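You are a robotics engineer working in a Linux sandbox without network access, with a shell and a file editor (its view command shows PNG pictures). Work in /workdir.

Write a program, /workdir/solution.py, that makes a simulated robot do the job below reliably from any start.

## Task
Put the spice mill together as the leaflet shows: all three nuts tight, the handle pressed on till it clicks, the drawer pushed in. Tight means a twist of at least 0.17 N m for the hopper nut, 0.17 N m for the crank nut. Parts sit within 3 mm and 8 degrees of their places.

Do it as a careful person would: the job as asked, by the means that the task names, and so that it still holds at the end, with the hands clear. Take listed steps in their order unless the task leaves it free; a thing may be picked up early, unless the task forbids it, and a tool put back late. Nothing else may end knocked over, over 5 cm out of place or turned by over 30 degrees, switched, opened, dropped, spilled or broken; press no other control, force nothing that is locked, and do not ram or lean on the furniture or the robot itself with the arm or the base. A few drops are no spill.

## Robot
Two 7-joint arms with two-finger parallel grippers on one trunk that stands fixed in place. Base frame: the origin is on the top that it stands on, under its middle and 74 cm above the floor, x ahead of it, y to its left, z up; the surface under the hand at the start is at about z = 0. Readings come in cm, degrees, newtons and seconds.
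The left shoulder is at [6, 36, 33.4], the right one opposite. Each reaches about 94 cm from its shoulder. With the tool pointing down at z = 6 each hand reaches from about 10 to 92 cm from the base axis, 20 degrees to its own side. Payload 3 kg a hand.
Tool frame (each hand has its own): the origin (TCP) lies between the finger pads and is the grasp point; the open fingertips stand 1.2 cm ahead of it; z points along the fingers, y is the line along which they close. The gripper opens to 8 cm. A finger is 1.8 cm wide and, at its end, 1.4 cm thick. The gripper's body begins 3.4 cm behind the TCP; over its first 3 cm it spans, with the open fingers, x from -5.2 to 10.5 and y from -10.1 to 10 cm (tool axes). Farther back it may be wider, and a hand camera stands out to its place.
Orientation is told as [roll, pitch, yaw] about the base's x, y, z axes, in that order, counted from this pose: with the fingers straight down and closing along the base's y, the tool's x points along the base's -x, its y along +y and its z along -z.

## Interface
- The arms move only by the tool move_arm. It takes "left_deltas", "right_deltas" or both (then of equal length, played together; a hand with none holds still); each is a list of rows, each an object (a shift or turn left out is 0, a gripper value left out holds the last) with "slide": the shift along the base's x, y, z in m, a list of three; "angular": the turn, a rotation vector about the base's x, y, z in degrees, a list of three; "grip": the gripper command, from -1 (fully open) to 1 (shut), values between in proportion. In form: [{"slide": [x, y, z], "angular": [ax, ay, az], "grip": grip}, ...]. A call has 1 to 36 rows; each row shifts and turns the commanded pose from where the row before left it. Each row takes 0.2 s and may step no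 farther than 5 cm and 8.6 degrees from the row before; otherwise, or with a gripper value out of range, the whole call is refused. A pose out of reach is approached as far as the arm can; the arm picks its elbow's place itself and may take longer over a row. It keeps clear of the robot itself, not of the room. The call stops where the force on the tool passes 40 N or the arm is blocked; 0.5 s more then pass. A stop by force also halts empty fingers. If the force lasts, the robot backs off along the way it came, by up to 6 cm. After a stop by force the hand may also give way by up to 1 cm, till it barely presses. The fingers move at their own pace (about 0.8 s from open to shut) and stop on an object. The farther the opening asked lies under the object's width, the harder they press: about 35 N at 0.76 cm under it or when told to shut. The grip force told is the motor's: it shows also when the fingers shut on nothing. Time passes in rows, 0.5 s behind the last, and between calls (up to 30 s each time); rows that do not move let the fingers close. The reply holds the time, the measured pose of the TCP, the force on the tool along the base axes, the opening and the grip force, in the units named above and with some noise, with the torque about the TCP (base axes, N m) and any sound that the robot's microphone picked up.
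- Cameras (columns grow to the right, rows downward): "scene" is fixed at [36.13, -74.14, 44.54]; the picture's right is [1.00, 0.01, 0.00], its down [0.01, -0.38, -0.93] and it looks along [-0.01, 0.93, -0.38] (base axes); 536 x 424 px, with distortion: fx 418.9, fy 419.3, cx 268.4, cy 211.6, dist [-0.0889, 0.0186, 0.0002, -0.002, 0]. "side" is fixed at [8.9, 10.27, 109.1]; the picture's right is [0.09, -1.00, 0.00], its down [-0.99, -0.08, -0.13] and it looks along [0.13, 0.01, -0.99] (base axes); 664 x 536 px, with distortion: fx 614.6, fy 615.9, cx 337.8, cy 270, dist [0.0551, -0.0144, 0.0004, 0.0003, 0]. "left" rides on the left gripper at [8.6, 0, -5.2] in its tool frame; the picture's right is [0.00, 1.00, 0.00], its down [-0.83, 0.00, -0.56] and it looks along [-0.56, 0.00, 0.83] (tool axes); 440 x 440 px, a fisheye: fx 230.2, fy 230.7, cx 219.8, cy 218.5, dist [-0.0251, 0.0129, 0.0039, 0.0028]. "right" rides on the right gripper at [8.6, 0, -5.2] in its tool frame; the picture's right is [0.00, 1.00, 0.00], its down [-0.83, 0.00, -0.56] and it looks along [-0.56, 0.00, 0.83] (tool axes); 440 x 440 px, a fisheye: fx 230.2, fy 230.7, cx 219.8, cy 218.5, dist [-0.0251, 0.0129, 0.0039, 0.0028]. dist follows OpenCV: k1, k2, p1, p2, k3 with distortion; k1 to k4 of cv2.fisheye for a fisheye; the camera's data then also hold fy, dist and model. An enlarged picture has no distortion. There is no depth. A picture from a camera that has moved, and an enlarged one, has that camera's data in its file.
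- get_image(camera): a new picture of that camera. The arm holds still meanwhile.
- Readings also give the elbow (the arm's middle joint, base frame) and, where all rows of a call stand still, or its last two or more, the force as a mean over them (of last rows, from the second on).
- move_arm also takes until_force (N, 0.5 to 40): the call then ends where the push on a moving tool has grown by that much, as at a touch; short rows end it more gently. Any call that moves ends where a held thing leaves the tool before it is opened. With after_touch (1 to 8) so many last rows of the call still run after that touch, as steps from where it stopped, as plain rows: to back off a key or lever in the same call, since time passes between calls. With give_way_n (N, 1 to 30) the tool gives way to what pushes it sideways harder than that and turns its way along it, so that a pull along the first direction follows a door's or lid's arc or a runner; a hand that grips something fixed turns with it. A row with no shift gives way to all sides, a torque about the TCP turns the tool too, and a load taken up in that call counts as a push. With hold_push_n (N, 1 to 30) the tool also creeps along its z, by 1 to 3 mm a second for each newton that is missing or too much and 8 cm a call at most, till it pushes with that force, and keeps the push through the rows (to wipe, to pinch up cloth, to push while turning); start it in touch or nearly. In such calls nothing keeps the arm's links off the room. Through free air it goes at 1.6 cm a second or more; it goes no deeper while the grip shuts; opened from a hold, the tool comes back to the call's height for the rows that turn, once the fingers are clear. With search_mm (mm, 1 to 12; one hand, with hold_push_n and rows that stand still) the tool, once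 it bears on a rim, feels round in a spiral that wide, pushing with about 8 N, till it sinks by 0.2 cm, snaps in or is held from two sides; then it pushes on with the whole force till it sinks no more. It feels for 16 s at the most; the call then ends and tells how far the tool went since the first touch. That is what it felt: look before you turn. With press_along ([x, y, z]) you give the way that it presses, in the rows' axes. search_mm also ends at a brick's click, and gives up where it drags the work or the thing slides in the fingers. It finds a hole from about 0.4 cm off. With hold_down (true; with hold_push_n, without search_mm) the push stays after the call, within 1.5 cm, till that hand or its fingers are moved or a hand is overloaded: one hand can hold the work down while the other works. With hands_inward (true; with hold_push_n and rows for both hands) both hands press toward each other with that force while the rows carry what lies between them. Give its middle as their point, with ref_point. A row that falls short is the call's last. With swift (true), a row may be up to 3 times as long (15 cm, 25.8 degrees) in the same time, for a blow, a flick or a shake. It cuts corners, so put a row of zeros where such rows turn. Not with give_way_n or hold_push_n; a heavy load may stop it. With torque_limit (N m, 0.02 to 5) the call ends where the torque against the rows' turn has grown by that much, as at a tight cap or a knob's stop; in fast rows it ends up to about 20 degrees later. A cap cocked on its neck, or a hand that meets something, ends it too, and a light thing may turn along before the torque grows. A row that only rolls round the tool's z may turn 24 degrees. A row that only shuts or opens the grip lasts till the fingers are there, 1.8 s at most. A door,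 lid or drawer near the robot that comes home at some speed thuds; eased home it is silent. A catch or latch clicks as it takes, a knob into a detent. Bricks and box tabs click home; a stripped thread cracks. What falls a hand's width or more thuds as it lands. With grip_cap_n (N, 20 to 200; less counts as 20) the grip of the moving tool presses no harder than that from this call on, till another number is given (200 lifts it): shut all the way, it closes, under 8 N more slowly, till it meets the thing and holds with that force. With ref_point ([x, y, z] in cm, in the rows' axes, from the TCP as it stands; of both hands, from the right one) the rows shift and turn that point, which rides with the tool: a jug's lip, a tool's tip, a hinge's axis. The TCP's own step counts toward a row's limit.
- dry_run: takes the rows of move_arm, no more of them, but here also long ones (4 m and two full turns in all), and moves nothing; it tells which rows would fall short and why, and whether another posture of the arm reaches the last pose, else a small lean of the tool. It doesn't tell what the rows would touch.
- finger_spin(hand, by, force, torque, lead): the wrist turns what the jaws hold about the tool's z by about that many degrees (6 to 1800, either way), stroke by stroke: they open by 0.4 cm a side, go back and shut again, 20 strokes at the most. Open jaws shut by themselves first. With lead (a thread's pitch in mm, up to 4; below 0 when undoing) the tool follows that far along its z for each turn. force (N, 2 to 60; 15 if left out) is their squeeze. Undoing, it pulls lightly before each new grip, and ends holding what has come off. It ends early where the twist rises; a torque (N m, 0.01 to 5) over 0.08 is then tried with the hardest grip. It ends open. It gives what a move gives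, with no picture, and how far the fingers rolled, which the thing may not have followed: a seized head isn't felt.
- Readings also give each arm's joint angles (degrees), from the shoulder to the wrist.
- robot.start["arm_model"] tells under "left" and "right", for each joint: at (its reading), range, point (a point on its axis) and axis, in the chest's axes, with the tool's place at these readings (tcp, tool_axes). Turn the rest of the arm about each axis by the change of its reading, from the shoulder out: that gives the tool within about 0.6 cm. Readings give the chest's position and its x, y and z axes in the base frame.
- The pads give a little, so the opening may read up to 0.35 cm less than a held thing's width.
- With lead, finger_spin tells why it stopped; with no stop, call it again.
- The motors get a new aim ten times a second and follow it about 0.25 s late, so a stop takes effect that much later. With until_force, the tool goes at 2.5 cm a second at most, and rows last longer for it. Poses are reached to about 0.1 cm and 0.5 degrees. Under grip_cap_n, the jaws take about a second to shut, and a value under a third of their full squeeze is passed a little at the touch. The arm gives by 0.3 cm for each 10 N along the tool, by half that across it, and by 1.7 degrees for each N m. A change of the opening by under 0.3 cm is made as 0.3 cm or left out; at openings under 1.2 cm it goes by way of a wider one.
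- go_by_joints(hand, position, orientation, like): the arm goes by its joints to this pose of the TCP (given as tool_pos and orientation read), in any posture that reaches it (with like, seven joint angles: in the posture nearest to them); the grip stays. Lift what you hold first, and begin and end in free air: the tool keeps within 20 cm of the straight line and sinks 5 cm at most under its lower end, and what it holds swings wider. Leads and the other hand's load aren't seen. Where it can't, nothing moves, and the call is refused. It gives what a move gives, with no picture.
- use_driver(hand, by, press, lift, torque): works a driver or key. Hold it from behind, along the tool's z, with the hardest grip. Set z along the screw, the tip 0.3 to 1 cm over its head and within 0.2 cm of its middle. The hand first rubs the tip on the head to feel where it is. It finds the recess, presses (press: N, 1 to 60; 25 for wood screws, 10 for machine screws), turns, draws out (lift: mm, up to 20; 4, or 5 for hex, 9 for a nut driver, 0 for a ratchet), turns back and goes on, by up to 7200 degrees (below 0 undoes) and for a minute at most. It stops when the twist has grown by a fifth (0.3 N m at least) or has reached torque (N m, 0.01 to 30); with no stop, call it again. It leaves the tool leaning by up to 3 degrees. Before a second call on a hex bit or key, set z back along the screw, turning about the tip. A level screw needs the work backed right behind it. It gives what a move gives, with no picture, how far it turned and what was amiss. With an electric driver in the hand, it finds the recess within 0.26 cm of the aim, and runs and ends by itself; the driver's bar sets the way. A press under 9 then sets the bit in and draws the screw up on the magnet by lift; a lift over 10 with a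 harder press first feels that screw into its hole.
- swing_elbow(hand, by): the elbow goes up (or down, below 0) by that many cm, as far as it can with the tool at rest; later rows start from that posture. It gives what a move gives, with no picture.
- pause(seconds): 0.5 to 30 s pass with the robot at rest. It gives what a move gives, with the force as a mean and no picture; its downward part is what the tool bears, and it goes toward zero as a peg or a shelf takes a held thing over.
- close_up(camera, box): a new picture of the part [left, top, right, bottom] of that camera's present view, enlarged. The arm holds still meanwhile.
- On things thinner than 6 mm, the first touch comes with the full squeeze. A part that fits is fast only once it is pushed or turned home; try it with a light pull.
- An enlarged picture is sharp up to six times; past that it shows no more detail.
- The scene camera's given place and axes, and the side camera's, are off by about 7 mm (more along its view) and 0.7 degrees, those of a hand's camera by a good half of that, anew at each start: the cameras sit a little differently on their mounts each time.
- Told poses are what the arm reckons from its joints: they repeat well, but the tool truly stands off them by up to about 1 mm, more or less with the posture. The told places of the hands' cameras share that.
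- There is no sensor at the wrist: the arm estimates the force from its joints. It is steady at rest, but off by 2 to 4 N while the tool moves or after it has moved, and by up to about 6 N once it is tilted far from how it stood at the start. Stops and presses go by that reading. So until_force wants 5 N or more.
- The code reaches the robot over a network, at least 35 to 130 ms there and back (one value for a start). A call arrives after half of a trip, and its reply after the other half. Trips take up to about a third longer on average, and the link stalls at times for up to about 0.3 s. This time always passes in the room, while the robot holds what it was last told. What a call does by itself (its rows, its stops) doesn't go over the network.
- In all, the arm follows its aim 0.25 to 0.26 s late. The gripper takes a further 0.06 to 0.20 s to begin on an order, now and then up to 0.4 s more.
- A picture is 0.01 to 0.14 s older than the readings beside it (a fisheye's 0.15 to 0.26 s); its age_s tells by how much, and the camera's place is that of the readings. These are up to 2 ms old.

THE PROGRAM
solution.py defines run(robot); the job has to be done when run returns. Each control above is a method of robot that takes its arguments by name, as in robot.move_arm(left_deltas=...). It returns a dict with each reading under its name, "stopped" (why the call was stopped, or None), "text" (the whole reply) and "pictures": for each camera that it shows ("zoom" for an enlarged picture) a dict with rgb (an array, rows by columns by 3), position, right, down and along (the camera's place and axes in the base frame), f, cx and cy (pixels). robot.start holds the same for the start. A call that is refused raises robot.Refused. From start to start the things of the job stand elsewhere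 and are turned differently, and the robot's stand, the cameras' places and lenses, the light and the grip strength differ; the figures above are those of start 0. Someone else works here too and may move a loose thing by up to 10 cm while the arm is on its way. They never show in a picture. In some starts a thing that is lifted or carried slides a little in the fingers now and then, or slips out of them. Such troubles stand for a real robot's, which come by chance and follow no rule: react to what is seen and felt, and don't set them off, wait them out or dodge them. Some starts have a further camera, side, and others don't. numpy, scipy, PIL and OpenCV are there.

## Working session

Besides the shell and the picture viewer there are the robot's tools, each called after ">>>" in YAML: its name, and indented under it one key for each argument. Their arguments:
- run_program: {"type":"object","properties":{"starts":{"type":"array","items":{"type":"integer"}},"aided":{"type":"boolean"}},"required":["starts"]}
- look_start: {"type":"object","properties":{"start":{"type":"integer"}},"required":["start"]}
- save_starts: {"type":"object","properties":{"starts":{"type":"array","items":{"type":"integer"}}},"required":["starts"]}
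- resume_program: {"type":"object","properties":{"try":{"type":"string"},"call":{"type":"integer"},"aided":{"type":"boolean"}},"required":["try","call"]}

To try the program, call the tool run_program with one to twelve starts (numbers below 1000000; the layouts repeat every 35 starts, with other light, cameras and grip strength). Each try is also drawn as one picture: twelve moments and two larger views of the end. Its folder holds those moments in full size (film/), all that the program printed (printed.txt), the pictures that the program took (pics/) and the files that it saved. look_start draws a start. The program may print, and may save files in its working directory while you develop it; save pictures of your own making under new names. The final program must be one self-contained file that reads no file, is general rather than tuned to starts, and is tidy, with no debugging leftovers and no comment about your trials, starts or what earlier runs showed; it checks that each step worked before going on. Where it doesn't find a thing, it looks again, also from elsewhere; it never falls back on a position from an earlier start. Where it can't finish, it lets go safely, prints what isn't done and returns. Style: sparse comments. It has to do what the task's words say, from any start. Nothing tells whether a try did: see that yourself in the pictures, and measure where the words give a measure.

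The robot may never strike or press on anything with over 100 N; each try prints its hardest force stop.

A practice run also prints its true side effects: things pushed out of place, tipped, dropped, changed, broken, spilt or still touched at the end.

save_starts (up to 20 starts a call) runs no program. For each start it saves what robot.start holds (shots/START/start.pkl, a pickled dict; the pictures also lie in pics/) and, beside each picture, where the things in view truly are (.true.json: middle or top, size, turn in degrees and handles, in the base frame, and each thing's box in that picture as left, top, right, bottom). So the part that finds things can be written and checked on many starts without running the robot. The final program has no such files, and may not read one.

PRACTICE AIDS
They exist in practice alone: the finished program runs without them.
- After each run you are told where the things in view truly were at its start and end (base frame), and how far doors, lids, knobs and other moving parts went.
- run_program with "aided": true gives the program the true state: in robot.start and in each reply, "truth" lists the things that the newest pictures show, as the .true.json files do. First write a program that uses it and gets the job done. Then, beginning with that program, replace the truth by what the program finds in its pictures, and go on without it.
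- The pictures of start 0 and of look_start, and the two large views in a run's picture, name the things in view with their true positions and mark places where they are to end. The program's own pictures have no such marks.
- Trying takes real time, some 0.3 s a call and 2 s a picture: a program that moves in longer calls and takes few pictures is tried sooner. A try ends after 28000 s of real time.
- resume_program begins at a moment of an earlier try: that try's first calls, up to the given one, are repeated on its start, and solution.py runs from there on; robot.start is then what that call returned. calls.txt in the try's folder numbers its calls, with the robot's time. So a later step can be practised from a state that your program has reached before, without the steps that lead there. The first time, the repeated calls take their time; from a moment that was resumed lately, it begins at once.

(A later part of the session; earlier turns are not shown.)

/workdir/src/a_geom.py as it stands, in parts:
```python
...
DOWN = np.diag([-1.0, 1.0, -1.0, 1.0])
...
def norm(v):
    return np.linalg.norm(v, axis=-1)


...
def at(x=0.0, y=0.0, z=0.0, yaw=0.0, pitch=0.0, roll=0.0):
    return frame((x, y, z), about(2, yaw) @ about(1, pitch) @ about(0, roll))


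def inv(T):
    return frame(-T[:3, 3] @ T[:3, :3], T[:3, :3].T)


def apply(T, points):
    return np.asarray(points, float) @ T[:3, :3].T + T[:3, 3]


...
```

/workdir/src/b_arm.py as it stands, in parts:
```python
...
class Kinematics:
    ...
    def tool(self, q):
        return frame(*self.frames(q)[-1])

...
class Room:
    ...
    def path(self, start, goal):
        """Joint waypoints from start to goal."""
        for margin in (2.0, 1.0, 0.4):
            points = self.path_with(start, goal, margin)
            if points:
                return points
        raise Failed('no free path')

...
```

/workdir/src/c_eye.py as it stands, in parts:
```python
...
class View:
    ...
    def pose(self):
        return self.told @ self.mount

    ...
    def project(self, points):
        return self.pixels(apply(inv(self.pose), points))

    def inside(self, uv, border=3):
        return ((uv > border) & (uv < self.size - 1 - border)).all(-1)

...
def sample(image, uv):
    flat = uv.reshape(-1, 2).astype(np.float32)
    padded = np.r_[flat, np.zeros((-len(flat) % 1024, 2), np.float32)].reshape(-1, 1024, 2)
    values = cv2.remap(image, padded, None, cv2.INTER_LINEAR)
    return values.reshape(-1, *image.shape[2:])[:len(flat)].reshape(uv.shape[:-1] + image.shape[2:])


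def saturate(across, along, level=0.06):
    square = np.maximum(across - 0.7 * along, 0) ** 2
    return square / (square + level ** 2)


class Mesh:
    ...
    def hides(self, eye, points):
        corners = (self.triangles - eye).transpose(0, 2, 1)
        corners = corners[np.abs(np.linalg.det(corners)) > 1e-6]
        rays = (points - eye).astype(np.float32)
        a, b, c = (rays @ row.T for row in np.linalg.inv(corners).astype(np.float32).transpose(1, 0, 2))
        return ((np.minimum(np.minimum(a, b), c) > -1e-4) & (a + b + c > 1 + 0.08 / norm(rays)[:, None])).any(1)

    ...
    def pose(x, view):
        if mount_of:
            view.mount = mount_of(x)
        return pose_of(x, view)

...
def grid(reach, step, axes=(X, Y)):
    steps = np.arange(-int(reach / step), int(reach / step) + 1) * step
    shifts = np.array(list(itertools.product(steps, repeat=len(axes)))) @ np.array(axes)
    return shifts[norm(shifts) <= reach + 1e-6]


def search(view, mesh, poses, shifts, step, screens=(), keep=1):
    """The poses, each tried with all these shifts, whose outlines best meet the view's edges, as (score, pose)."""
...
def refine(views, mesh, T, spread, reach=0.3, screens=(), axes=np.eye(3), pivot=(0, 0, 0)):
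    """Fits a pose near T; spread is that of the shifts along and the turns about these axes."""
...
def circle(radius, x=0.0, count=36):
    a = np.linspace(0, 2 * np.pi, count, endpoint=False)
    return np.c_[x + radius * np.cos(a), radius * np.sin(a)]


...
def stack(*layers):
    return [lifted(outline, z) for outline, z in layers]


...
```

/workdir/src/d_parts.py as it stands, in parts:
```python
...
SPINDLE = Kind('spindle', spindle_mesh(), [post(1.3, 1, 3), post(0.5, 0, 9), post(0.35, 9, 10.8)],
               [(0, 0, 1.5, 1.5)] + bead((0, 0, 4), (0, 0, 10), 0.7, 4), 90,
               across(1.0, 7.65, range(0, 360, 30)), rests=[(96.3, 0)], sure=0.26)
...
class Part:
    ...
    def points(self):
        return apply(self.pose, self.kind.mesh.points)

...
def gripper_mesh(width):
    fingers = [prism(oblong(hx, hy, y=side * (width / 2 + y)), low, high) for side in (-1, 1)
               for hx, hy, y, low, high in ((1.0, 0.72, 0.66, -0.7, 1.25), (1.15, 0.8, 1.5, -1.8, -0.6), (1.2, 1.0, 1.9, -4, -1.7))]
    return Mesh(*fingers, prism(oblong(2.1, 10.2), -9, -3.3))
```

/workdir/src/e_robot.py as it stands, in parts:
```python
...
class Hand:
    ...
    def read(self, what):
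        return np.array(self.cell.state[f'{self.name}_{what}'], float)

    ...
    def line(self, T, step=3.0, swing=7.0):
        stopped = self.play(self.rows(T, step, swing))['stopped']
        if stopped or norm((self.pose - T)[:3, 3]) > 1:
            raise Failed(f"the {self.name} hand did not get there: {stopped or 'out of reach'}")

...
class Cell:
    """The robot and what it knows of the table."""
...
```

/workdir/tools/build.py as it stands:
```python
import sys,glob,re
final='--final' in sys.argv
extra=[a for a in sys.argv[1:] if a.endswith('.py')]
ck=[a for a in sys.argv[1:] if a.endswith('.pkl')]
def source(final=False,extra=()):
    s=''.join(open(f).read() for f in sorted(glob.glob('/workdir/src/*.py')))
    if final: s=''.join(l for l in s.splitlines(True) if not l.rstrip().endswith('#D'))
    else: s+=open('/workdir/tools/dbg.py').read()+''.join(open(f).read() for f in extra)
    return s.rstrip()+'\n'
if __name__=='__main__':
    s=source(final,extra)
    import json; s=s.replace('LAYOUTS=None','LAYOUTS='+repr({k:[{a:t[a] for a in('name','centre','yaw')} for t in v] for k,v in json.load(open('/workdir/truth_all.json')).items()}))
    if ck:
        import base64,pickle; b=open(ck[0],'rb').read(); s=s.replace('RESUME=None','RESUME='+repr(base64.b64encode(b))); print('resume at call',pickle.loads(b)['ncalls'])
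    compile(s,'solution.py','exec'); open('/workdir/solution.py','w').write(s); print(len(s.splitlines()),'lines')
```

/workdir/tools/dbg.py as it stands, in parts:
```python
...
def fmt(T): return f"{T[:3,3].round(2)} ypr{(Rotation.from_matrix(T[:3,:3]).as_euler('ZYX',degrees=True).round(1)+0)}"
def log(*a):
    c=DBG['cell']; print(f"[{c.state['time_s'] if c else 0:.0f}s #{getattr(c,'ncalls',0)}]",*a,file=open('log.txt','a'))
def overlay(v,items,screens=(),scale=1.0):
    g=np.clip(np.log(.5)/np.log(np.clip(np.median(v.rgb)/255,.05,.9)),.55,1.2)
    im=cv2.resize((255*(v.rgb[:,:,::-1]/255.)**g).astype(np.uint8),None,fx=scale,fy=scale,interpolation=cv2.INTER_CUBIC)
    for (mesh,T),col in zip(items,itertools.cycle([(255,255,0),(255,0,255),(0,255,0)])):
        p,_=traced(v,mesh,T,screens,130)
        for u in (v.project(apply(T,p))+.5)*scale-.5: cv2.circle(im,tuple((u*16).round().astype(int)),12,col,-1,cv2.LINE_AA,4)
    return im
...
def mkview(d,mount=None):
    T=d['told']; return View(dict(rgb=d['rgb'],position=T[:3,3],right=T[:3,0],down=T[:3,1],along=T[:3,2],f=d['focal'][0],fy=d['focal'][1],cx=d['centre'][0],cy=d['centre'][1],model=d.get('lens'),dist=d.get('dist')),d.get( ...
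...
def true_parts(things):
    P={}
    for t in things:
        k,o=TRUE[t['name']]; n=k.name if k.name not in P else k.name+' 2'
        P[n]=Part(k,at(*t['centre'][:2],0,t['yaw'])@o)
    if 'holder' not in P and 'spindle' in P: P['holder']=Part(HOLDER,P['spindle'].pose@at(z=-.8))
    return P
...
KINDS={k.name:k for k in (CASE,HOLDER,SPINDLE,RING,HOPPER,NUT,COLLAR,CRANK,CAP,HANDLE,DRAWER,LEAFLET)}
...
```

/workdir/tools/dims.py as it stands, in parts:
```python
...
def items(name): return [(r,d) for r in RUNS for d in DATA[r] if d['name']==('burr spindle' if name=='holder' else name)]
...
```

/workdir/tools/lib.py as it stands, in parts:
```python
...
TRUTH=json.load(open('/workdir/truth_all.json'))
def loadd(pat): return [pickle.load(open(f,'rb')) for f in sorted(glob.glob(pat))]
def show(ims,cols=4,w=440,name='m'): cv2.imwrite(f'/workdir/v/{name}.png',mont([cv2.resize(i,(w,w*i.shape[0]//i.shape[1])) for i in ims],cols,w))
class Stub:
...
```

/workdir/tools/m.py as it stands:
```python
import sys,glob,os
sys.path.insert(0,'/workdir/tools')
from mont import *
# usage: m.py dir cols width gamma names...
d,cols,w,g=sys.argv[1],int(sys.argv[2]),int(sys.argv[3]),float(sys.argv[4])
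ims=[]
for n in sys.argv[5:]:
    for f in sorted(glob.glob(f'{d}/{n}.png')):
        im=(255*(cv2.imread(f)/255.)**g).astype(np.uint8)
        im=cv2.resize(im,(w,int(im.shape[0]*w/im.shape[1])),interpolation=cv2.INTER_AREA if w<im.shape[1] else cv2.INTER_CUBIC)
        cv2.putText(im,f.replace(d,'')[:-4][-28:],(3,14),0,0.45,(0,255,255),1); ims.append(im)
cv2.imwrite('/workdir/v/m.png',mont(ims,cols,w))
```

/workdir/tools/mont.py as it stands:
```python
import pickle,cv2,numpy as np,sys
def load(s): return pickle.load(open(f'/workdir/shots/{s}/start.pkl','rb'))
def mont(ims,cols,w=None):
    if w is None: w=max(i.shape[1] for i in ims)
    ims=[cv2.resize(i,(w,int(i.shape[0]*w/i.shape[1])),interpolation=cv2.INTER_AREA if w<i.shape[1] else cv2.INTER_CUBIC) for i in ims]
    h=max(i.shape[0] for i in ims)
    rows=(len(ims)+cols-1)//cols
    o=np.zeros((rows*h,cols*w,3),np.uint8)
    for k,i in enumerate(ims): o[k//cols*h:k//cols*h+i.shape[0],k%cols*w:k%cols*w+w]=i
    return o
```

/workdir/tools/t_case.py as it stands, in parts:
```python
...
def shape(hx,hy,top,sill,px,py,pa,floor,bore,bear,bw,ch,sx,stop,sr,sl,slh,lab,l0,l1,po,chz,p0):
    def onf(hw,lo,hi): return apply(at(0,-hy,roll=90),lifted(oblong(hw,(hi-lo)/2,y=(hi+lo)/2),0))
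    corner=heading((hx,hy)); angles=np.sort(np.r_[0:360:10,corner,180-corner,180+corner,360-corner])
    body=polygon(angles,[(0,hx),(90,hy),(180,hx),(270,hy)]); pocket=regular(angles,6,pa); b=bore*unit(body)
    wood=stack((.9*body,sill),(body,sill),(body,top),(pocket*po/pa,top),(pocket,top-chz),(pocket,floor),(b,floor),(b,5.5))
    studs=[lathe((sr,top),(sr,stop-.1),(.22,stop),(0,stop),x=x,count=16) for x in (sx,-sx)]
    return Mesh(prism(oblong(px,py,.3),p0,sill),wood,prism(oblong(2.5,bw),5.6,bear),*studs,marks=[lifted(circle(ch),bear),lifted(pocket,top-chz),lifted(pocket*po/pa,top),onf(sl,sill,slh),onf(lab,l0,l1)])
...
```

View /workdir/v/m.png

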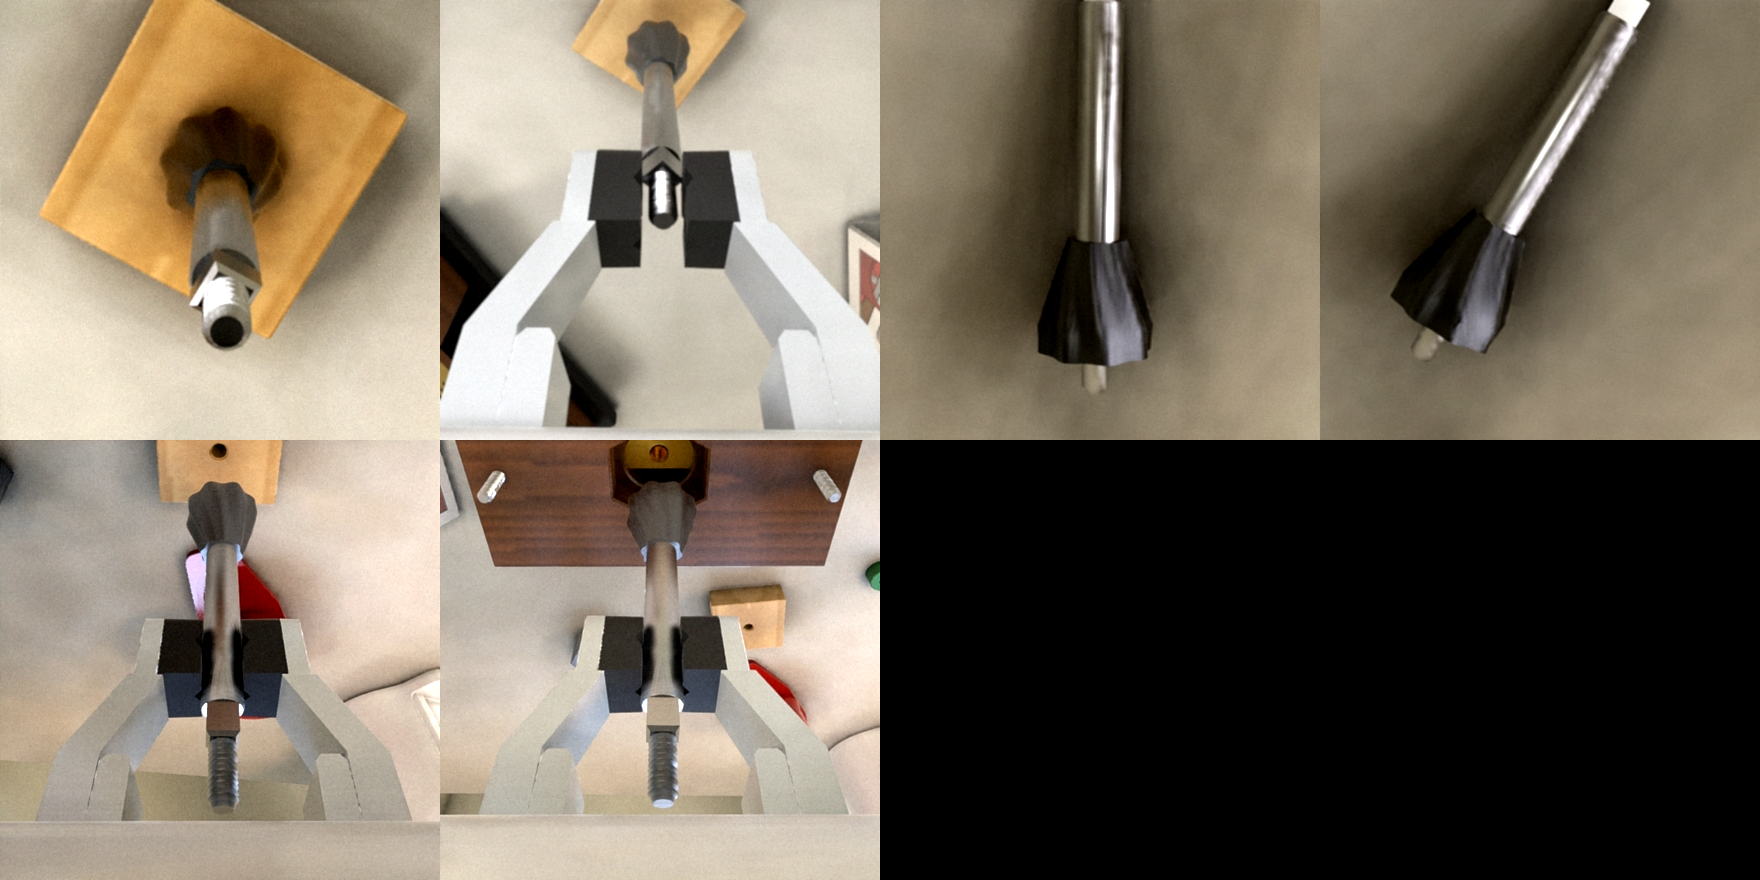

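```bash
cd /workdir/tools && cat > t_a.py <<'EOF'
from lib import *
ims=[]
d0=loadd('/workdir/runs/035_start2/d025*.pkl')[0]
S=d0['poses'][0]
T0=at(42.14,37.95,8.82,-94.8,19.9,0.2)@DOWN
g=inv(T0)@S
print(fmt(g))
for f in ['d026','d027','d028','d029','d030','d031']:
    d=loadd(f'/workdir/runs/035_start2/{f}*.pkl')[0]; v=mkview(d); tool=d['tool']; sc=[(gripper_mesh(d['w']),tool)]
    T=tool@g
    s0,_=refine([v],SPINDLE.mesh,T,(.2,.1,.2,1,2,2),.25,sc,tool[:3,:3],apply(inv(T),tool[:3,3]))
    res=[]
    for dz in np.arange(0,4,.25):
      for p in range(-20,21,5):
        U=tool@at(pitch=p)@g@at(z=-dz)
        s,P=refine([v],SPINDLE.mesh,U,(.2,.1,.2,1,2,2),.25,sc,tool[:3,:3],apply(inv(U),tool[:3,3])) if p==0 else (0,U)
        res.append((s,dz,p,P))
    res.sort(key=lambda r:-r[0]); print(f,round(s0,2),[(round(r[0],2),r[1],r[2]) for r in res[:4]],fmt(inv(T)@res[0][3]))
    ims.append(overlay(v,[(SPINDLE.mesh,T),(SPINDLE.mesh,res[0][3])],sc,1.3))
show(ims,3,572)
EOF
OMP_NUM_THREADS=1 python3 t_a.py
```

```text
[-2.6  -0.04  7.61] ypr[-148.2   17.2 -169.8]
d026 0.22 [(np.float64(0.65), np.float64(2.5), 0), (np.float64(0.65), np.float64(2.25), 0), (np.float64(0.52), np.float64(2.0), 0), (np.float64(0.49), np.float64(2.75), 0)] [ 0.01  0.11 -2.54] ypr[-0.1  0.4 -0.2]
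d027 0.19 [(np.float64(0.65), np.float64(2.25), 0), (np.float64(0.64), np.float64(2.5), 0), (np.float64(0.62), np.float64(2.75), 0), (np.float64(0.61), np.float64(2.0), 0)] [-0.03  0.1  -2.3 ] ypr[0.3 0.1 0.2]
d028 0.37 [(np.float64(0.69), np.float64(3.0), 0), (np.float64(0.69), np.float64(3.25), 0), (np.float64(0.68), np.float64(2.75), 0), (np.float64(0.66), np.float64(2.25), 0)] [ 0.3   0.03 -3.01] ypr[-0.5 -0.7 -0.4]
d029 0.19 [(np.float64(0.25), np.float64(2.25), 0), (np.float64(0.24), np.float64(1.75), 0), (np.float64(0.23), np.float64(2.0), 0), (np.float64(0.23), np.float64(3.25), 0)] [ 0.36  0.13 -2.24] ypr[-0.2 -1.6  0.4]
d030 0.13 [(np.float64(0.33), np.float64(2.25), 0), (np.float64(0.31), np.float64(3.25), 0), (np.float64(0.29), np.float64(2.0), 0), (np.float64(0.27), np.float64(1.25), 0)] [ 0.21  0.11 -2.21] ypr[ 0.  -0.8  0.3]
d031 0.06 [(np.float64(0.13), np.float64(1.0), 0), (np.float64(0.13), np.float64(1.25), 0), (np.float64(0.13), np.float64(2.0), 0), (np.float64(0.12), np.float64(1.75), 0)] [ 0.02 -0.07 -1.01] ypr[ 0.6  0.  -0.1]
```

View /workdir/v/m.png

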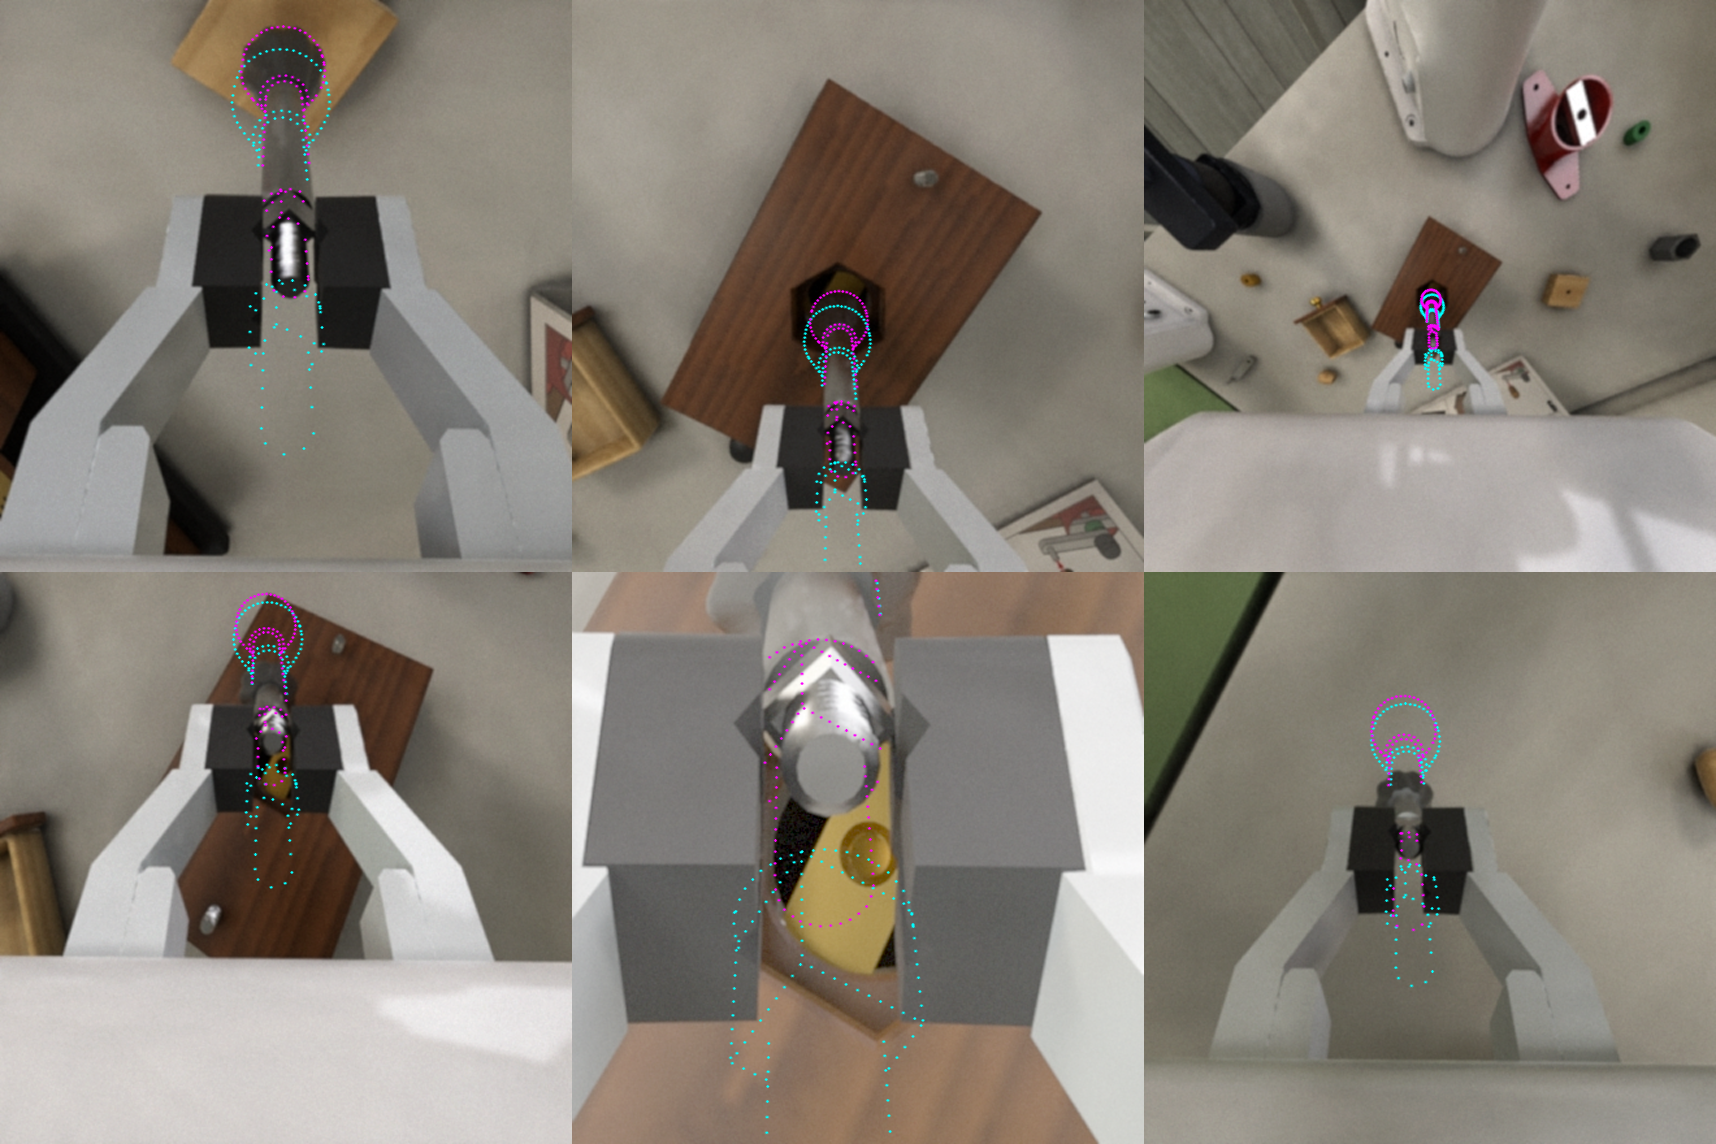

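```bash
cd /workdir && python3 tools/m.py runs/035_start2 4 440 1 'd*_wide'; grep -n "gripped" runs/031_start20/log.txt | head -3 | cut -c1-200
```

```text
10:[74s #63] gripped pos[32.02, 13.17, 8.71] o[0.4, 19.9, 20.0] F[-0.1, -1.2, 0.4] M[0.23, 0.08, 0.12] w0.97 g38.6
```

View /workdir/v/m.png

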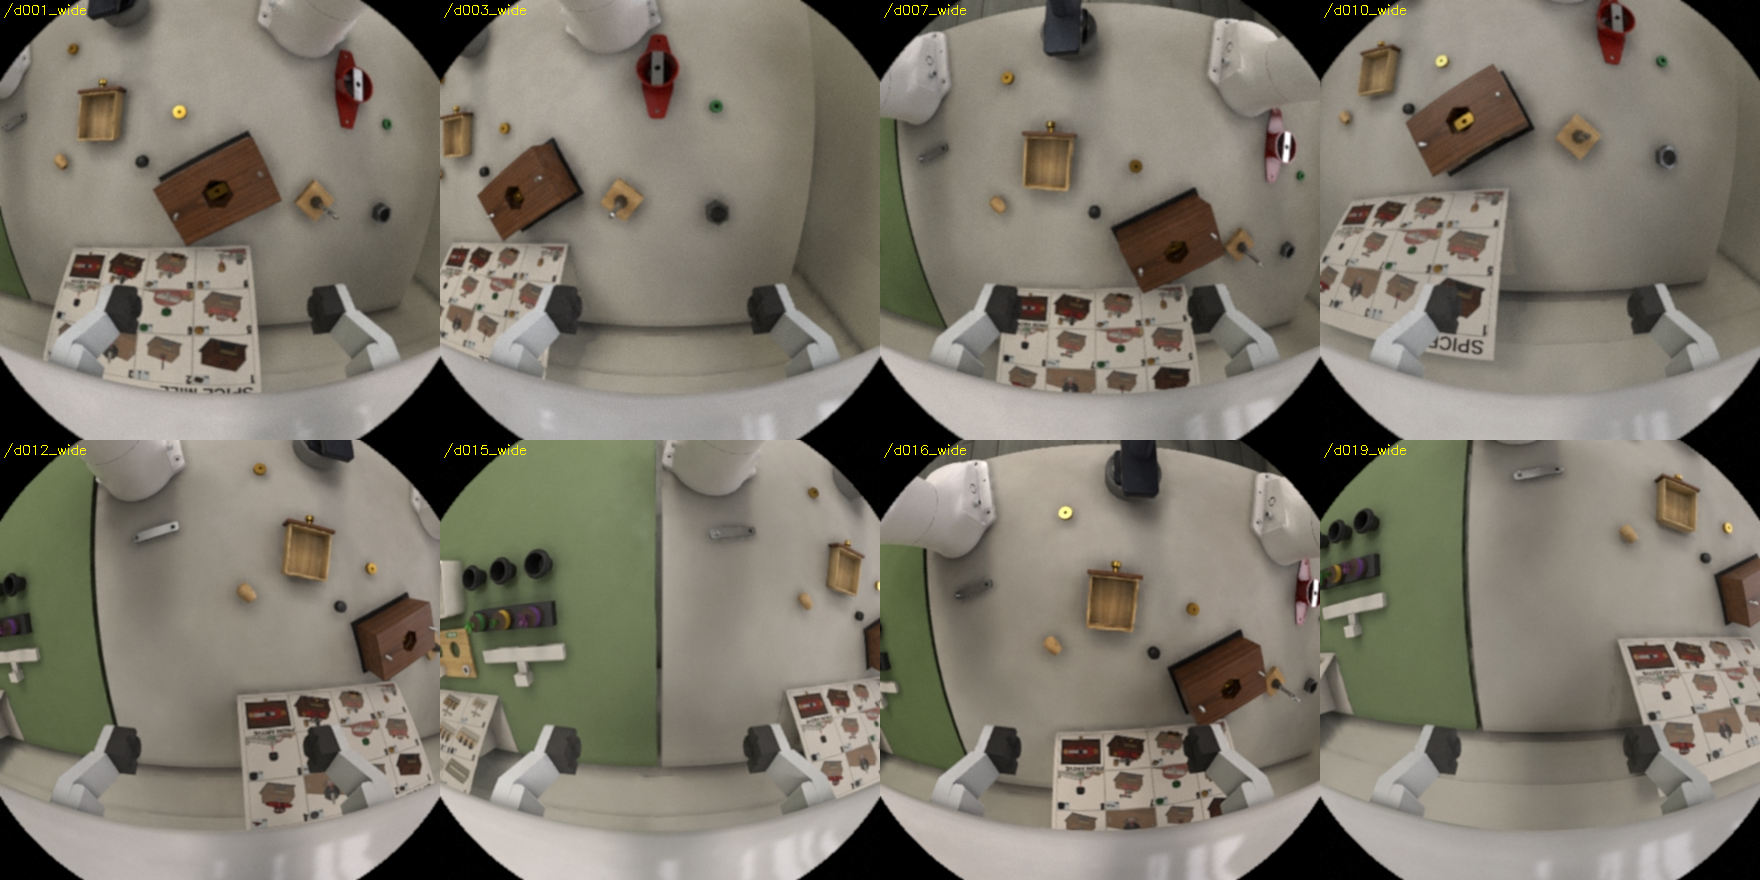

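```bash
cd /workdir; for d in runs/0{2,3}*; do echo "$d $(stat -c %y $d/calls.txt | cut -c12-19) calls $(wc -l < $d/calls.txt) first $(ls -tr --time-style=+%T -l $d/pics 2>/dev/null | sed -n 2p | awk '{print $6}')"; done | tail -42; grep -h MOVED runs/031*/log.txt runs/032*/log.txt | cut -c1-200 | head
```

```text
runs/020_start18 00:00:00 calls 258 first 00:00:00
runs/021_start18 00:00:00 calls 260 first 00:00:00
runs/022_start18 00:00:00 calls 333 first 00:00:00
runs/023_start18 00:00:00 calls 389 first 00:00:00
runs/024_start18 00:00:00 calls 430 first 00:00:00
runs/025_start18 00:00:00 calls 486 first 00:00:00
runs/026_start18 00:00:00 calls 486 first 
runs/027_start18 00:00:00 calls 486 first 
runs/028_start20 00:00:00 calls 68 first 00:00:00
runs/029_start20 00:00:00 calls 39 first 00:00:00
runs/030_start20 00:00:00 calls 72 first 00:00:00
runs/031_start0  calls  first 00:00:00
runs/031_start13  calls  first 00:00:00
runs/031_start18  calls  first 00:00:00
runs/031_start20 00:00:00 calls 125 first 00:00:00
runs/031_start21 00:00:00 calls 235 first 00:00:00
runs/031_start23  calls  first 00:00:00
runs/031_start25  calls  first 00:00:00
runs/031_start29  calls  first 00:00:00
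runs/031_start33  calls  first 00:00:00
runs/031_start4  calls  first 00:00:00
runs/031_start5  calls  first 00:00:00
runs/031_start7  calls  first 00:00:00
runs/032_start21 00:00:00 calls 912 first 00:00:00
runs/033_start21 00:00:00 calls 418 first 00:00:00
runs/034_start21 00:00:00 calls 367 first 00:00:00
runs/035_start2 00:00:00 calls 239 first 00:00:00
[173s #187] MOVED hopper nut [25.4, -21.9, 0.7] 91.0 -> [25.4, -21.9, 5.6] 91.0 0 [[25.0, -22.0, 6.0], [36.0, -48.0, 42.0]]
[174s #189] MOVED hopper nut [25.4, -21.9, 5.6] 91.0 -> [25.4, -21.9, 11.7] 91.0 0 [[25.0, -22.0, 12.0], [36.0, -48.0, 42.0]]
[175s #190] MOVED hopper nut [25.4, -21.9, 11.7] 91.0 -> [41.9, -7.9, 19.7] 142.0 0 [[42.0, -8.0, 20.0], [36.0, -48.0, 42.0]]
[176s #191] MOVED hopper nut [40.5, -22.0, 0.7] -157.0 -> [41.9, -7.9, 13.8] 142.0 0 [[42.0, -8.0, 14.0], [36.0, -48.0, 42.0]]
[176s #192] MOVED hopper nut [40.5, -22.0, 0.7] -157.0 -> [41.9, -7.9, 13.8] 142.0 0 [[42.0, -8.0, 14.0], [36.0, -48.0, 42.0]]
[176s #193] MOVED hopper nut [40.5, -22.0, 0.7] -157.0 -> [41.9, -7.9, 13.8] 142.0 0 [[42.0, -8.0, 14.0], [36.0, -48.0, 42.0]]
[176s #194] MOVED hopper nut [40.5, -22.0, 0.7] -157.0 -> [41.9, -7.9, 13.8] 142.0 0 [[42.0, -8.0, 14.0], [36.0, -48.0, 42.0]]
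[177s #195] MOVED hopper nut [40.5, -22.0, 0.7] -157.0 -> [41.9, -8.1, 11.7] 142.0 0 [[42.0, -8.0, 12.0], [36.0, -48.0, 42.0]]
[178s #196] MOVED hopper nut [40.5, -22.0, 0.7] -157.0 -> [41.9, -8.0, 11.6] 142.0 0 [[42.0, -8.0, 12.0], [36.0, -48.0, 42.0]]
[178s #197] MOVED hopper nut [40.5, -22.0, 0.7] -157.0 -> [41.9, -8.0, 11.6] 142.0 0 [[42.0, -8.0, 12.0], [36.0, -48.0, 42.0]]stat: cannot statx 'runs/031_start0/calls.txt': No such file or directory
bash: runs/031_start0/calls.txt: No such file or directory
stat: cannot statx 'runs/031_start13/calls.txt': No such file or directory
bash: runs/031_start13/calls.txt: No such file or directory
stat: cannot statx 'runs/031_start18/calls.txt': No such file or directory
bash: runs/031_start18/calls.txt: No such file or directory
stat: cannot statx 'runs/031_start23/calls.txt': No such file or directory
bash: runs/031_start23/calls.txt: No such file or directory
stat: cannot statx 'runs/031_start25/calls.txt': No such file or directory
bash: runs/031_start25/calls.txt: No such file or directory
stat: cannot statx 'runs/031_start29/calls.txt': No such file or directory
bash: runs/031_start29/calls.txt: No such file or directory
stat: cannot statx 'runs/031_start33/calls.txt': No such file or directory
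bash: runs/031_start33/calls.txt: No such file or directory
stat: cannot statx 'runs/031_start4/calls.txt': No such file or directory
bash: runs/031_start4/calls.txt: No such file or directory
stat: cannot statx 'runs/031_start5/calls.txt': No such file or directory
bash: runs/031_start5/calls.txt: No such file or directory
stat: cannot statx 'runs/031_start7/calls.txt': No such file or directory
bash: runs/031_start7/calls.txt: No such file or directory
```

```bash
cd /workdir/tools && cat > t_level.py <<'EOF'
from lib import *
import lib
G=lib.__dict__
fs=sorted(glob.glob('/workdir/runs/03[125]_*/d*_sight_*.pkl')+glob.glob('/workdir/runs/03[125]_*/d*_far_*.pkl'))
fs=[f for f in fs if not('035' in f and int(os.path.basename(f)[1:4])>28)]
fs=[f for i,f in enumerate(fs) if 'sight_case' not in f or i%3==0]
out={}
for level in (.06,.04,.025):
    G['saturate'].__defaults__=(level,)
    for f in fs:
        d=pickle.load(open(f,'rb')); v=mkview(d); k=KINDS[d['kind']]; T=d['poses'][0]; sc=[(gripper_mesh(d['w']),d['tool'])]
        far='far' in f
        if far: T=search(v,k.mesh,[T],grid(1,.15),.15,sc)[0][1]
        s,P=refine([v],k.mesh,T,(.3,.3,.05,0,0,5),.2,sc,pivot=k.middle)
        sh=grid(3,.2); sh=sh[norm(sh)>1.2]
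        c=at(*apply(P,k.middle))
        W=search(v,k.mesh,[c@at(yaw=a)@inv(c)@P for a in (20,50,100)],sh,.2,sc)[0][1]
        w,W=refine([v],k.mesh,W,(.1,.1,.05,0,0,3),.2,sc,pivot=k.middle)
        out.setdefault((k.name,far),{}).setdefault(level,[]).append((s,w))
for key in sorted(out):
    print(key,len(out[key][.06]),*[f"| {l}: right {np.min(np.array(r)[:,0]):.2f}-{np.max(np.array(r)[:,0]):.2f} wrong<{np.max(np.array(r)[:,1]):.2f}" for l,r in out[key].items()])
EOF
OMP_NUM_THREADS=1 python3 t_level.py
```

```text
('burr ring', False) 2 | 0.06: right 0.70-0.70 wrong<0.09 | 0.04: right 0.72-0.74 wrong<0.13 | 0.025: right 0.74-0.76 wrong<0.17
('burr ring', True) 4 | 0.06: right 0.58-0.60 wrong<0.17 | 0.04: right 0.63-0.66 wrong<0.23 | 0.025: right 0.67-0.71 wrong<0.32
('case', False) 7 | 0.06: right 0.26-0.73 wrong<0.31 | 0.04: right 0.29-0.75 wrong<0.34 | 0.025: right 0.34-0.76 wrong<0.36
('case', True) 4 | 0.06: right 0.66-0.88 wrong<0.20 | 0.04: right 0.62-0.89 wrong<0.23 | 0.025: right 0.63-0.89 wrong<0.28
('collar', False) 1 | 0.06: right 0.79-0.79 wrong<0.06 | 0.04: right 0.83-0.83 wrong<0.05 | 0.025: right 0.85-0.85 wrong<0.05
('collar', True) 4 | 0.06: right 0.80-0.87 wrong<0.19 | 0.04: right 0.81-0.91 wrong<0.23 | 0.025: right 0.82-0.93 wrong<0.28
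('crank', False) 4 | 0.06: right 0.41-0.81 wrong<0.21 | 0.04: right 0.44-0.82 wrong<0.35 | 0.025: right 0.47-0.85 wrong<0.39
('crank', True) 4 | 0.06: right 0.67-0.89 wrong<0.20 | 0.04: right 0.68-0.90 wrong<0.24 | 0.025: right 0.69-0.90 wrong<0.29
('crank nut', False) 1 | 0.06: right 0.77-0.77 wrong<0.22 | 0.04: right 0.79-0.79 wrong<0.26 | 0.025: right 0.81-0.81 wrong<0.30
('crank nut', True) 4 | 0.06: right 0.66-0.79 wrong<0.13 | 0.04: right 0.71-0.81 wrong<0.20 | 0.025: right 0.74-0.83 wrong<0.26
('drawer', False) 5 | 0.06: right 0.53-0.62 wrong<0.22 | 0.04: right 0.57-0.67 wrong<0.26 | 0.025: right 0.60-0.71 wrong<0.30
('drawer', True) 4 | 0.06: right 0.52-0.77 wrong<0.27 | 0.04: right 0.52-0.81 wrong<0.30 | 0.025: right 0.54-0.83 wrong<0.34
('handle', False) 2 | 0.06: right 0.56-0.73 wrong<0.11 | 0.04: right 0.66-0.81 wrong<0.15 | 0.025: right 0.73-0.85 wrong<0.20
('handle', True) 4 | 0.06: right 0.45-0.76 wrong<0.18 | 0.04: right 0.54-0.85 wrong<0.22 | 0.025: right 0.60-0.89 wrong<0.28
('hopper', False) 8 | 0.06: right 0.00-0.84 wrong<0.19 | 0.04: right 0.00-0.86 wrong<0.21 | 0.025: right 0.01-0.87 wrong<0.26
('hopper', True) 4 | 0.06: right 0.83-0.91 wrong<0.21 | 0.04: right 0.85-0.92 wrong<0.24 | 0.025: right 0.86-0.92 wrong<0.30
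('hopper nut', False) 3 | 0.06: right 0.63-0.75 wrong<0.07 | 0.04: right 0.69-0.79 wrong<0.09 | 0.025: right 0.72-0.82 wrong<0.13
('hopper nut', True) 8 | 0.06: right 0.62-0.79 wrong<0.18 | 0.04: right 0.66-0.83 wrong<0.28 | 0.025: right 0.68-0.86 wrong<0.34
('spindle', False) 13 | 0.06: right 0.06-0.55 wrong<0.22 | 0.04: right 0.06-0.62 wrong<0.26 | 0.025: right 0.08-0.66 wrong<0.28
('spindle', True) 4 | 0.06: right 0.42-0.54 wrong<0.16 | 0.04: right 0.51-0.61 wrong<0.20 | 0.025: right 0.58-0.66 wrong<0.25
```

```bash
cd /workdir/tools && sed -i 's/def saturate(across, along, level=0.06)/def saturate(across, along, level=0.04)/' ../src/c_eye.py && cat >> lib.py <<'EOF'
def wide_views(runs=('031_start20','031_start21','032_start21','035_start2'),starts=range(35)):
    """(label, layout, view, screens, joint angles)"""
    for s in starts:
        c=Cell(Stub(s))
        for h in c.hands: yield f's{s}{h.name[0]}',s,c.lenses[h.name],h.screens,h.name,[g.q for g in c.hands]
    for r in runs:
        for f in sorted(glob.glob(f'/workdir/runs/{r}/d*_wide.pkl')):
            d=pickle.load(open(f,'rb')); s=int(f.split('/')[-2].split('start')[1])%35
            yield f.split('/')[-2]+os.path.basename(f)[:4],s,mkview(d),[(gripper_mesh(d['w']),d['tool'])],d['hand'],d['qs']
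def silhouette(v,mesh,T):
    m=np.zeros(v.rgb.shape[:2],np.uint8)
    for t in (v.project(apply(T,mesh.triangles))*16).round().astype(np.int32): cv2.fillConvexPoly(m,t,1,cv2.LINE_8,4)
    return m
EOF
cat > t_col.py <<'EOF'
from lib import *
import matplotlib; matplotlib.use('Agg'); import matplotlib.pyplot as plt
S={}
for lab,s,v,sc,hn,qs in wide_views():
    P=true_parts(TRUTH[str(s)]); L=np.log(v.rgb.astype(np.float32)+8)
    for n,p in P.items():
        if n=='leaflet' or not v.inside(v.project(p.points),8).all(): continue
        if apply(inv(v.pose),p.middle)[2]<0.6*norm(p.middle-v.pose[:3,3]): continue
        scs=sc+[(o.kind.mesh,o.pose) for o in P.values() if o is not p and o.kind is not SPINDLE]
        if np.mean([m.hides(apply(inv(T),v.pose[:3,3]),apply(inv(T),p.points[::5])).mean() for m,T in scs])*len(scs)>.3: continue
        f=search(v,p.kind.mesh,[p.pose],grid(1.5,.15),.15,sc)
        if not f: continue
        sco,T=refine([v],p.kind.mesh,f[0][1],(.3,.3,.05,0,0,3),.2,sc,pivot=p.kind.middle)
        m=silhouette(v,p.kind.mesh,T); ring=cv2.dilate(m,np.ones((21,21)))-cv2.dilate(m,np.ones((9,9))); inn=cv2.erode(m,np.ones((3,3)))
        if inn.sum()<5: continue
        d=L[inn>0]-np.median(L[ring>0],0); f=np.c_[d[:,0]-d[:,1],d[:,1]-d[:,2],d.mean(1)]
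        S.setdefault(p.kind.name,[]).append((*np.median(f,0),sco,lab))
pickle.dump(S,open('/tmp/col.pkl','wb'))
fig,ax=plt.subplots(1,2,figsize=(17,8))
for (k,r),mk in zip(S.items(),'os^vD<>p*hX'):
    a=np.array([x[:4] for x in r]); ax[0].plot(a[:,0],a[:,1],mk,label=k,ms=4); ax[1].plot(np.hypot(a[:,0],a[:,1]),a[:,2],mk,ms=4)
    print(k,len(a),'a',np.percentile(a[:,0],[2,50,98]).round(2),'b',np.percentile(a[:,1],[2,50,98]).round(2),'l',np.percentile(a[:,2],[2,50,98]).round(2),'score',np.percentile(a[:,3],[2,10,50]).round(2))
ax[0].legend(); ax[0].grid(); ax[1].grid(); plt.tight_layout(); plt.savefig('/workdir/v/m.png')
EOF
OMP_NUM_THREADS=1 python3 t_col.py
```

```text
Traceback (most recent call last):
  File "/workdir/tools/t_col.py", line 2, in <module>
    import matplotlib; matplotlib.use('Agg'); import matplotlib.pyplot as plt
    ^^^^^^^^^^^^^^^^^
ModuleNotFoundError: No module named 'matplotlib'
```

```bash
cd /workdir/tools && python3 - <<'EOF'
s=open('t_col.py').read()
s=s.replace("import matplotlib; matplotlib.use('Agg'); import matplotlib.pyplot as plt\n","")
s=s[:s.index("fig,ax")]+'''
im=np.full((800,1600,3),255,np.uint8)
cols=[(0,0,120),(0,0,255),(255,0,0),(0,160,255),(120,120,120),(0,160,0),(0,220,220),(0,0,0),(255,0,255),(255,200,0),(120,60,200)]
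for g in np.arange(-1,1.6,.5):
    cv2.line(im,(int(300+g*300),0),(int(300+g*300),800),(220,220,220)); cv2.line(im,(0,int(600-g*350)),(800,int(600-g*350)),(220,220,220))
    cv2.line(im,(850,int(300-(g-.5)*250)),(1600,int(300-(g-.5)*250)),(220,220,220)); cv2.line(im,(int(850+max(g,0)*450),0),(int(850+max(g,0)*450),800),(220,220,220))
for i,((k,r),col) in enumerate(zip(S.items(),cols)):
    a=np.array([x[:4] for x in r]); cv2.putText(im,k,(10,20+20*i),0,.6,col,2)
    for x in a:
        cv2.circle(im,(int(300+x[0]*300),int(600-x[1]*350)),3,col,-1); cv2.circle(im,(int(850+np.hypot(x[0],x[1])*450),int(300-x[2]*250)),3,col,-1)
    print(k,len(a),'a',np.percentile(a[:,0],[2,50,98]).round(2),'b',np.percentile(a[:,1],[2,50,98]).round(2),'l',np.percentile(a[:,2],[2,50,98]).round(2),'score',np.percentile(a[:,3],[2,10,50]).round(2))
cv2.imwrite('/workdir/v/m.png',im)
'''
open('t_col.py','w').write(s)
EOF
OMP_NUM_THREADS=1 python3 t_col.py
```

```text
spindle 41 a [-0.06 -0.    0.05] b [-0.13 -0.05  0.04] l [-0.73 -0.5  -0.32] score [0.6  0.64 0.7 ]
hopper nut 76 a [-0.02  0.2   0.23] b [0.21 0.68 0.75] l [-0.75 -0.53  0.4 ] score [0.69 0.8  0.89]
collar 35 a [-0.56 -0.45 -0.31] b [0.22 0.31 0.41] l [-0.81 -0.69 -0.44] score [0.69 0.72 0.86]
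holder 41 a [0.12 0.15 0.17] b [0.19 0.24 0.26] l [-0.31 -0.22 -0.1 ] score [0.59 0.65 0.73]
crank 30 a [-0.05 -0.01  0.  ] b [-0.06 -0.01  0.02] l [-0.55 -0.06  0.56] score [0.55 0.6  0.77]
burr ring 50 a [-0.06 -0.02 -0.  ] b [-0.1  -0.03  0.  ] l [-0.87 -0.72 -0.38] score [0.58 0.63 0.7 ]
drawer 41 a [0.13 0.16 0.17] b [0.22 0.26 0.32] l [-0.54 -0.38 -0.31] score [0.58 0.62 0.69]
hopper 20 a [0.2  0.77 1.12] b [-0.1   0.03  0.07] l [-1.14 -0.95 -0.26] score [0.74 0.79 0.83]
crank nut 29 a [-0.03 -0.01  0.01] b [-0.04 -0.02  0.01] l [-1.2  -1.08 -0.92] score [0.83 0.86 0.89]
handle 27 a [0.14 0.16 0.18] b [0.2  0.26 0.28] l [-0.44 -0.15 -0.07] score [0.52 0.63 0.72]
case 33 a [0.17 0.29 0.32] b [0.05 0.21 0.25] l [-0.83 -0.67 -0.39] score [0.73 0.76 0.82]
```

View /workdir/v/m.png

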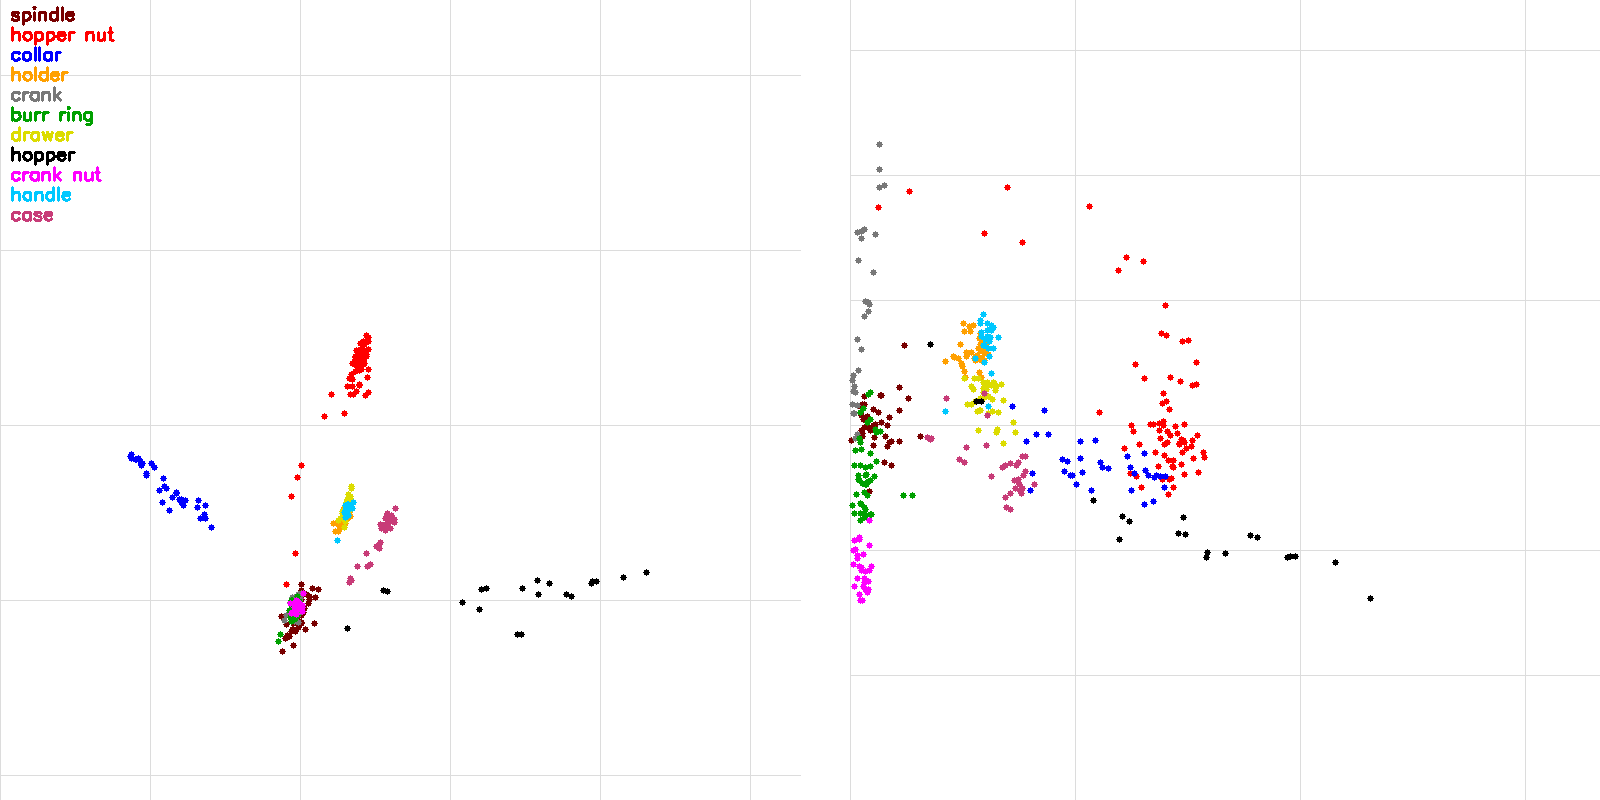

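```bash
cd /workdir/tools && cat > t_a.py <<'EOF'
from lib import *
print([(round(t['centre'][0]),round(t['centre'][1]),round(t['yaw'])) for s in range(35) for t in TRUTH[str(s)] if 'leaflet' in t['name']])
ims=[]
for lab,s,v,sc,hn,qs in wide_views(runs=('035_start2','032_start21'),starts=()):
    p=true_parts(TRUTH[str(s)])['leaflet']
    if lab[-4:] not in('d001','d007','d016','d012','d010','d009','d011'): continue
    u,w=np.meshgrid(np.arange(-24,24,.08),np.arange(35,-3,-.08))
    pts=apply(p.pose@at(roll=54.5),np.stack([u,w,0*u],-1))
    im=sample(v.rgb[:,:,::-1].copy(),v.project(pts)).copy()
    for x in range(-20,21,5): cv2.line(im,(int((x+24)/.08),0),(int((x+24)/.08),15),(0,0,255))
    for y in range(0,35,5): cv2.line(im,(0,int((35-y)/.08)),(15,int((35-y)/.08)),(0,0,255))
    ims.append(im)
show(ims[:6],3,600)
EOF
OMP_NUM_THREADS=1 python3 t_a.py; grep -h -i "leaflet" ../runs/031_start21/log.txt ../runs/032_start21/log.txt ../runs/031_start20/log.txt| cut -c1-200 | head -5
```

```text
[(63, -1, -86), (64, 8, -91), (62, 5, -87), (64, 8, -92), (62, -14, -93), (64, 4, -92), (64, -9, -92), (64, -10, -87), (61, 3, -93), (60, -4, -85), (64, 9, -89), (60, -3, -91), (64, -4, -88), (63, 6, -90), (64, -9, -91), (62, 8, -89), (64, -8, -92), (64, 8, -90), (64, 0, -93), (62, -2, -86), (63, -5, -92), (58, -21, -91), (64, -7, -88), (62, -20, -90), (61, 6, -87), (60, -5, -86), (63, 17, -90), (64, -7, -90), (62, -5, -91), (64, 16, -89), (64, 23, -90), (62, -20, -88), (62, -14, -90), (60, -4, -92), (63, 7, -92)]
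```

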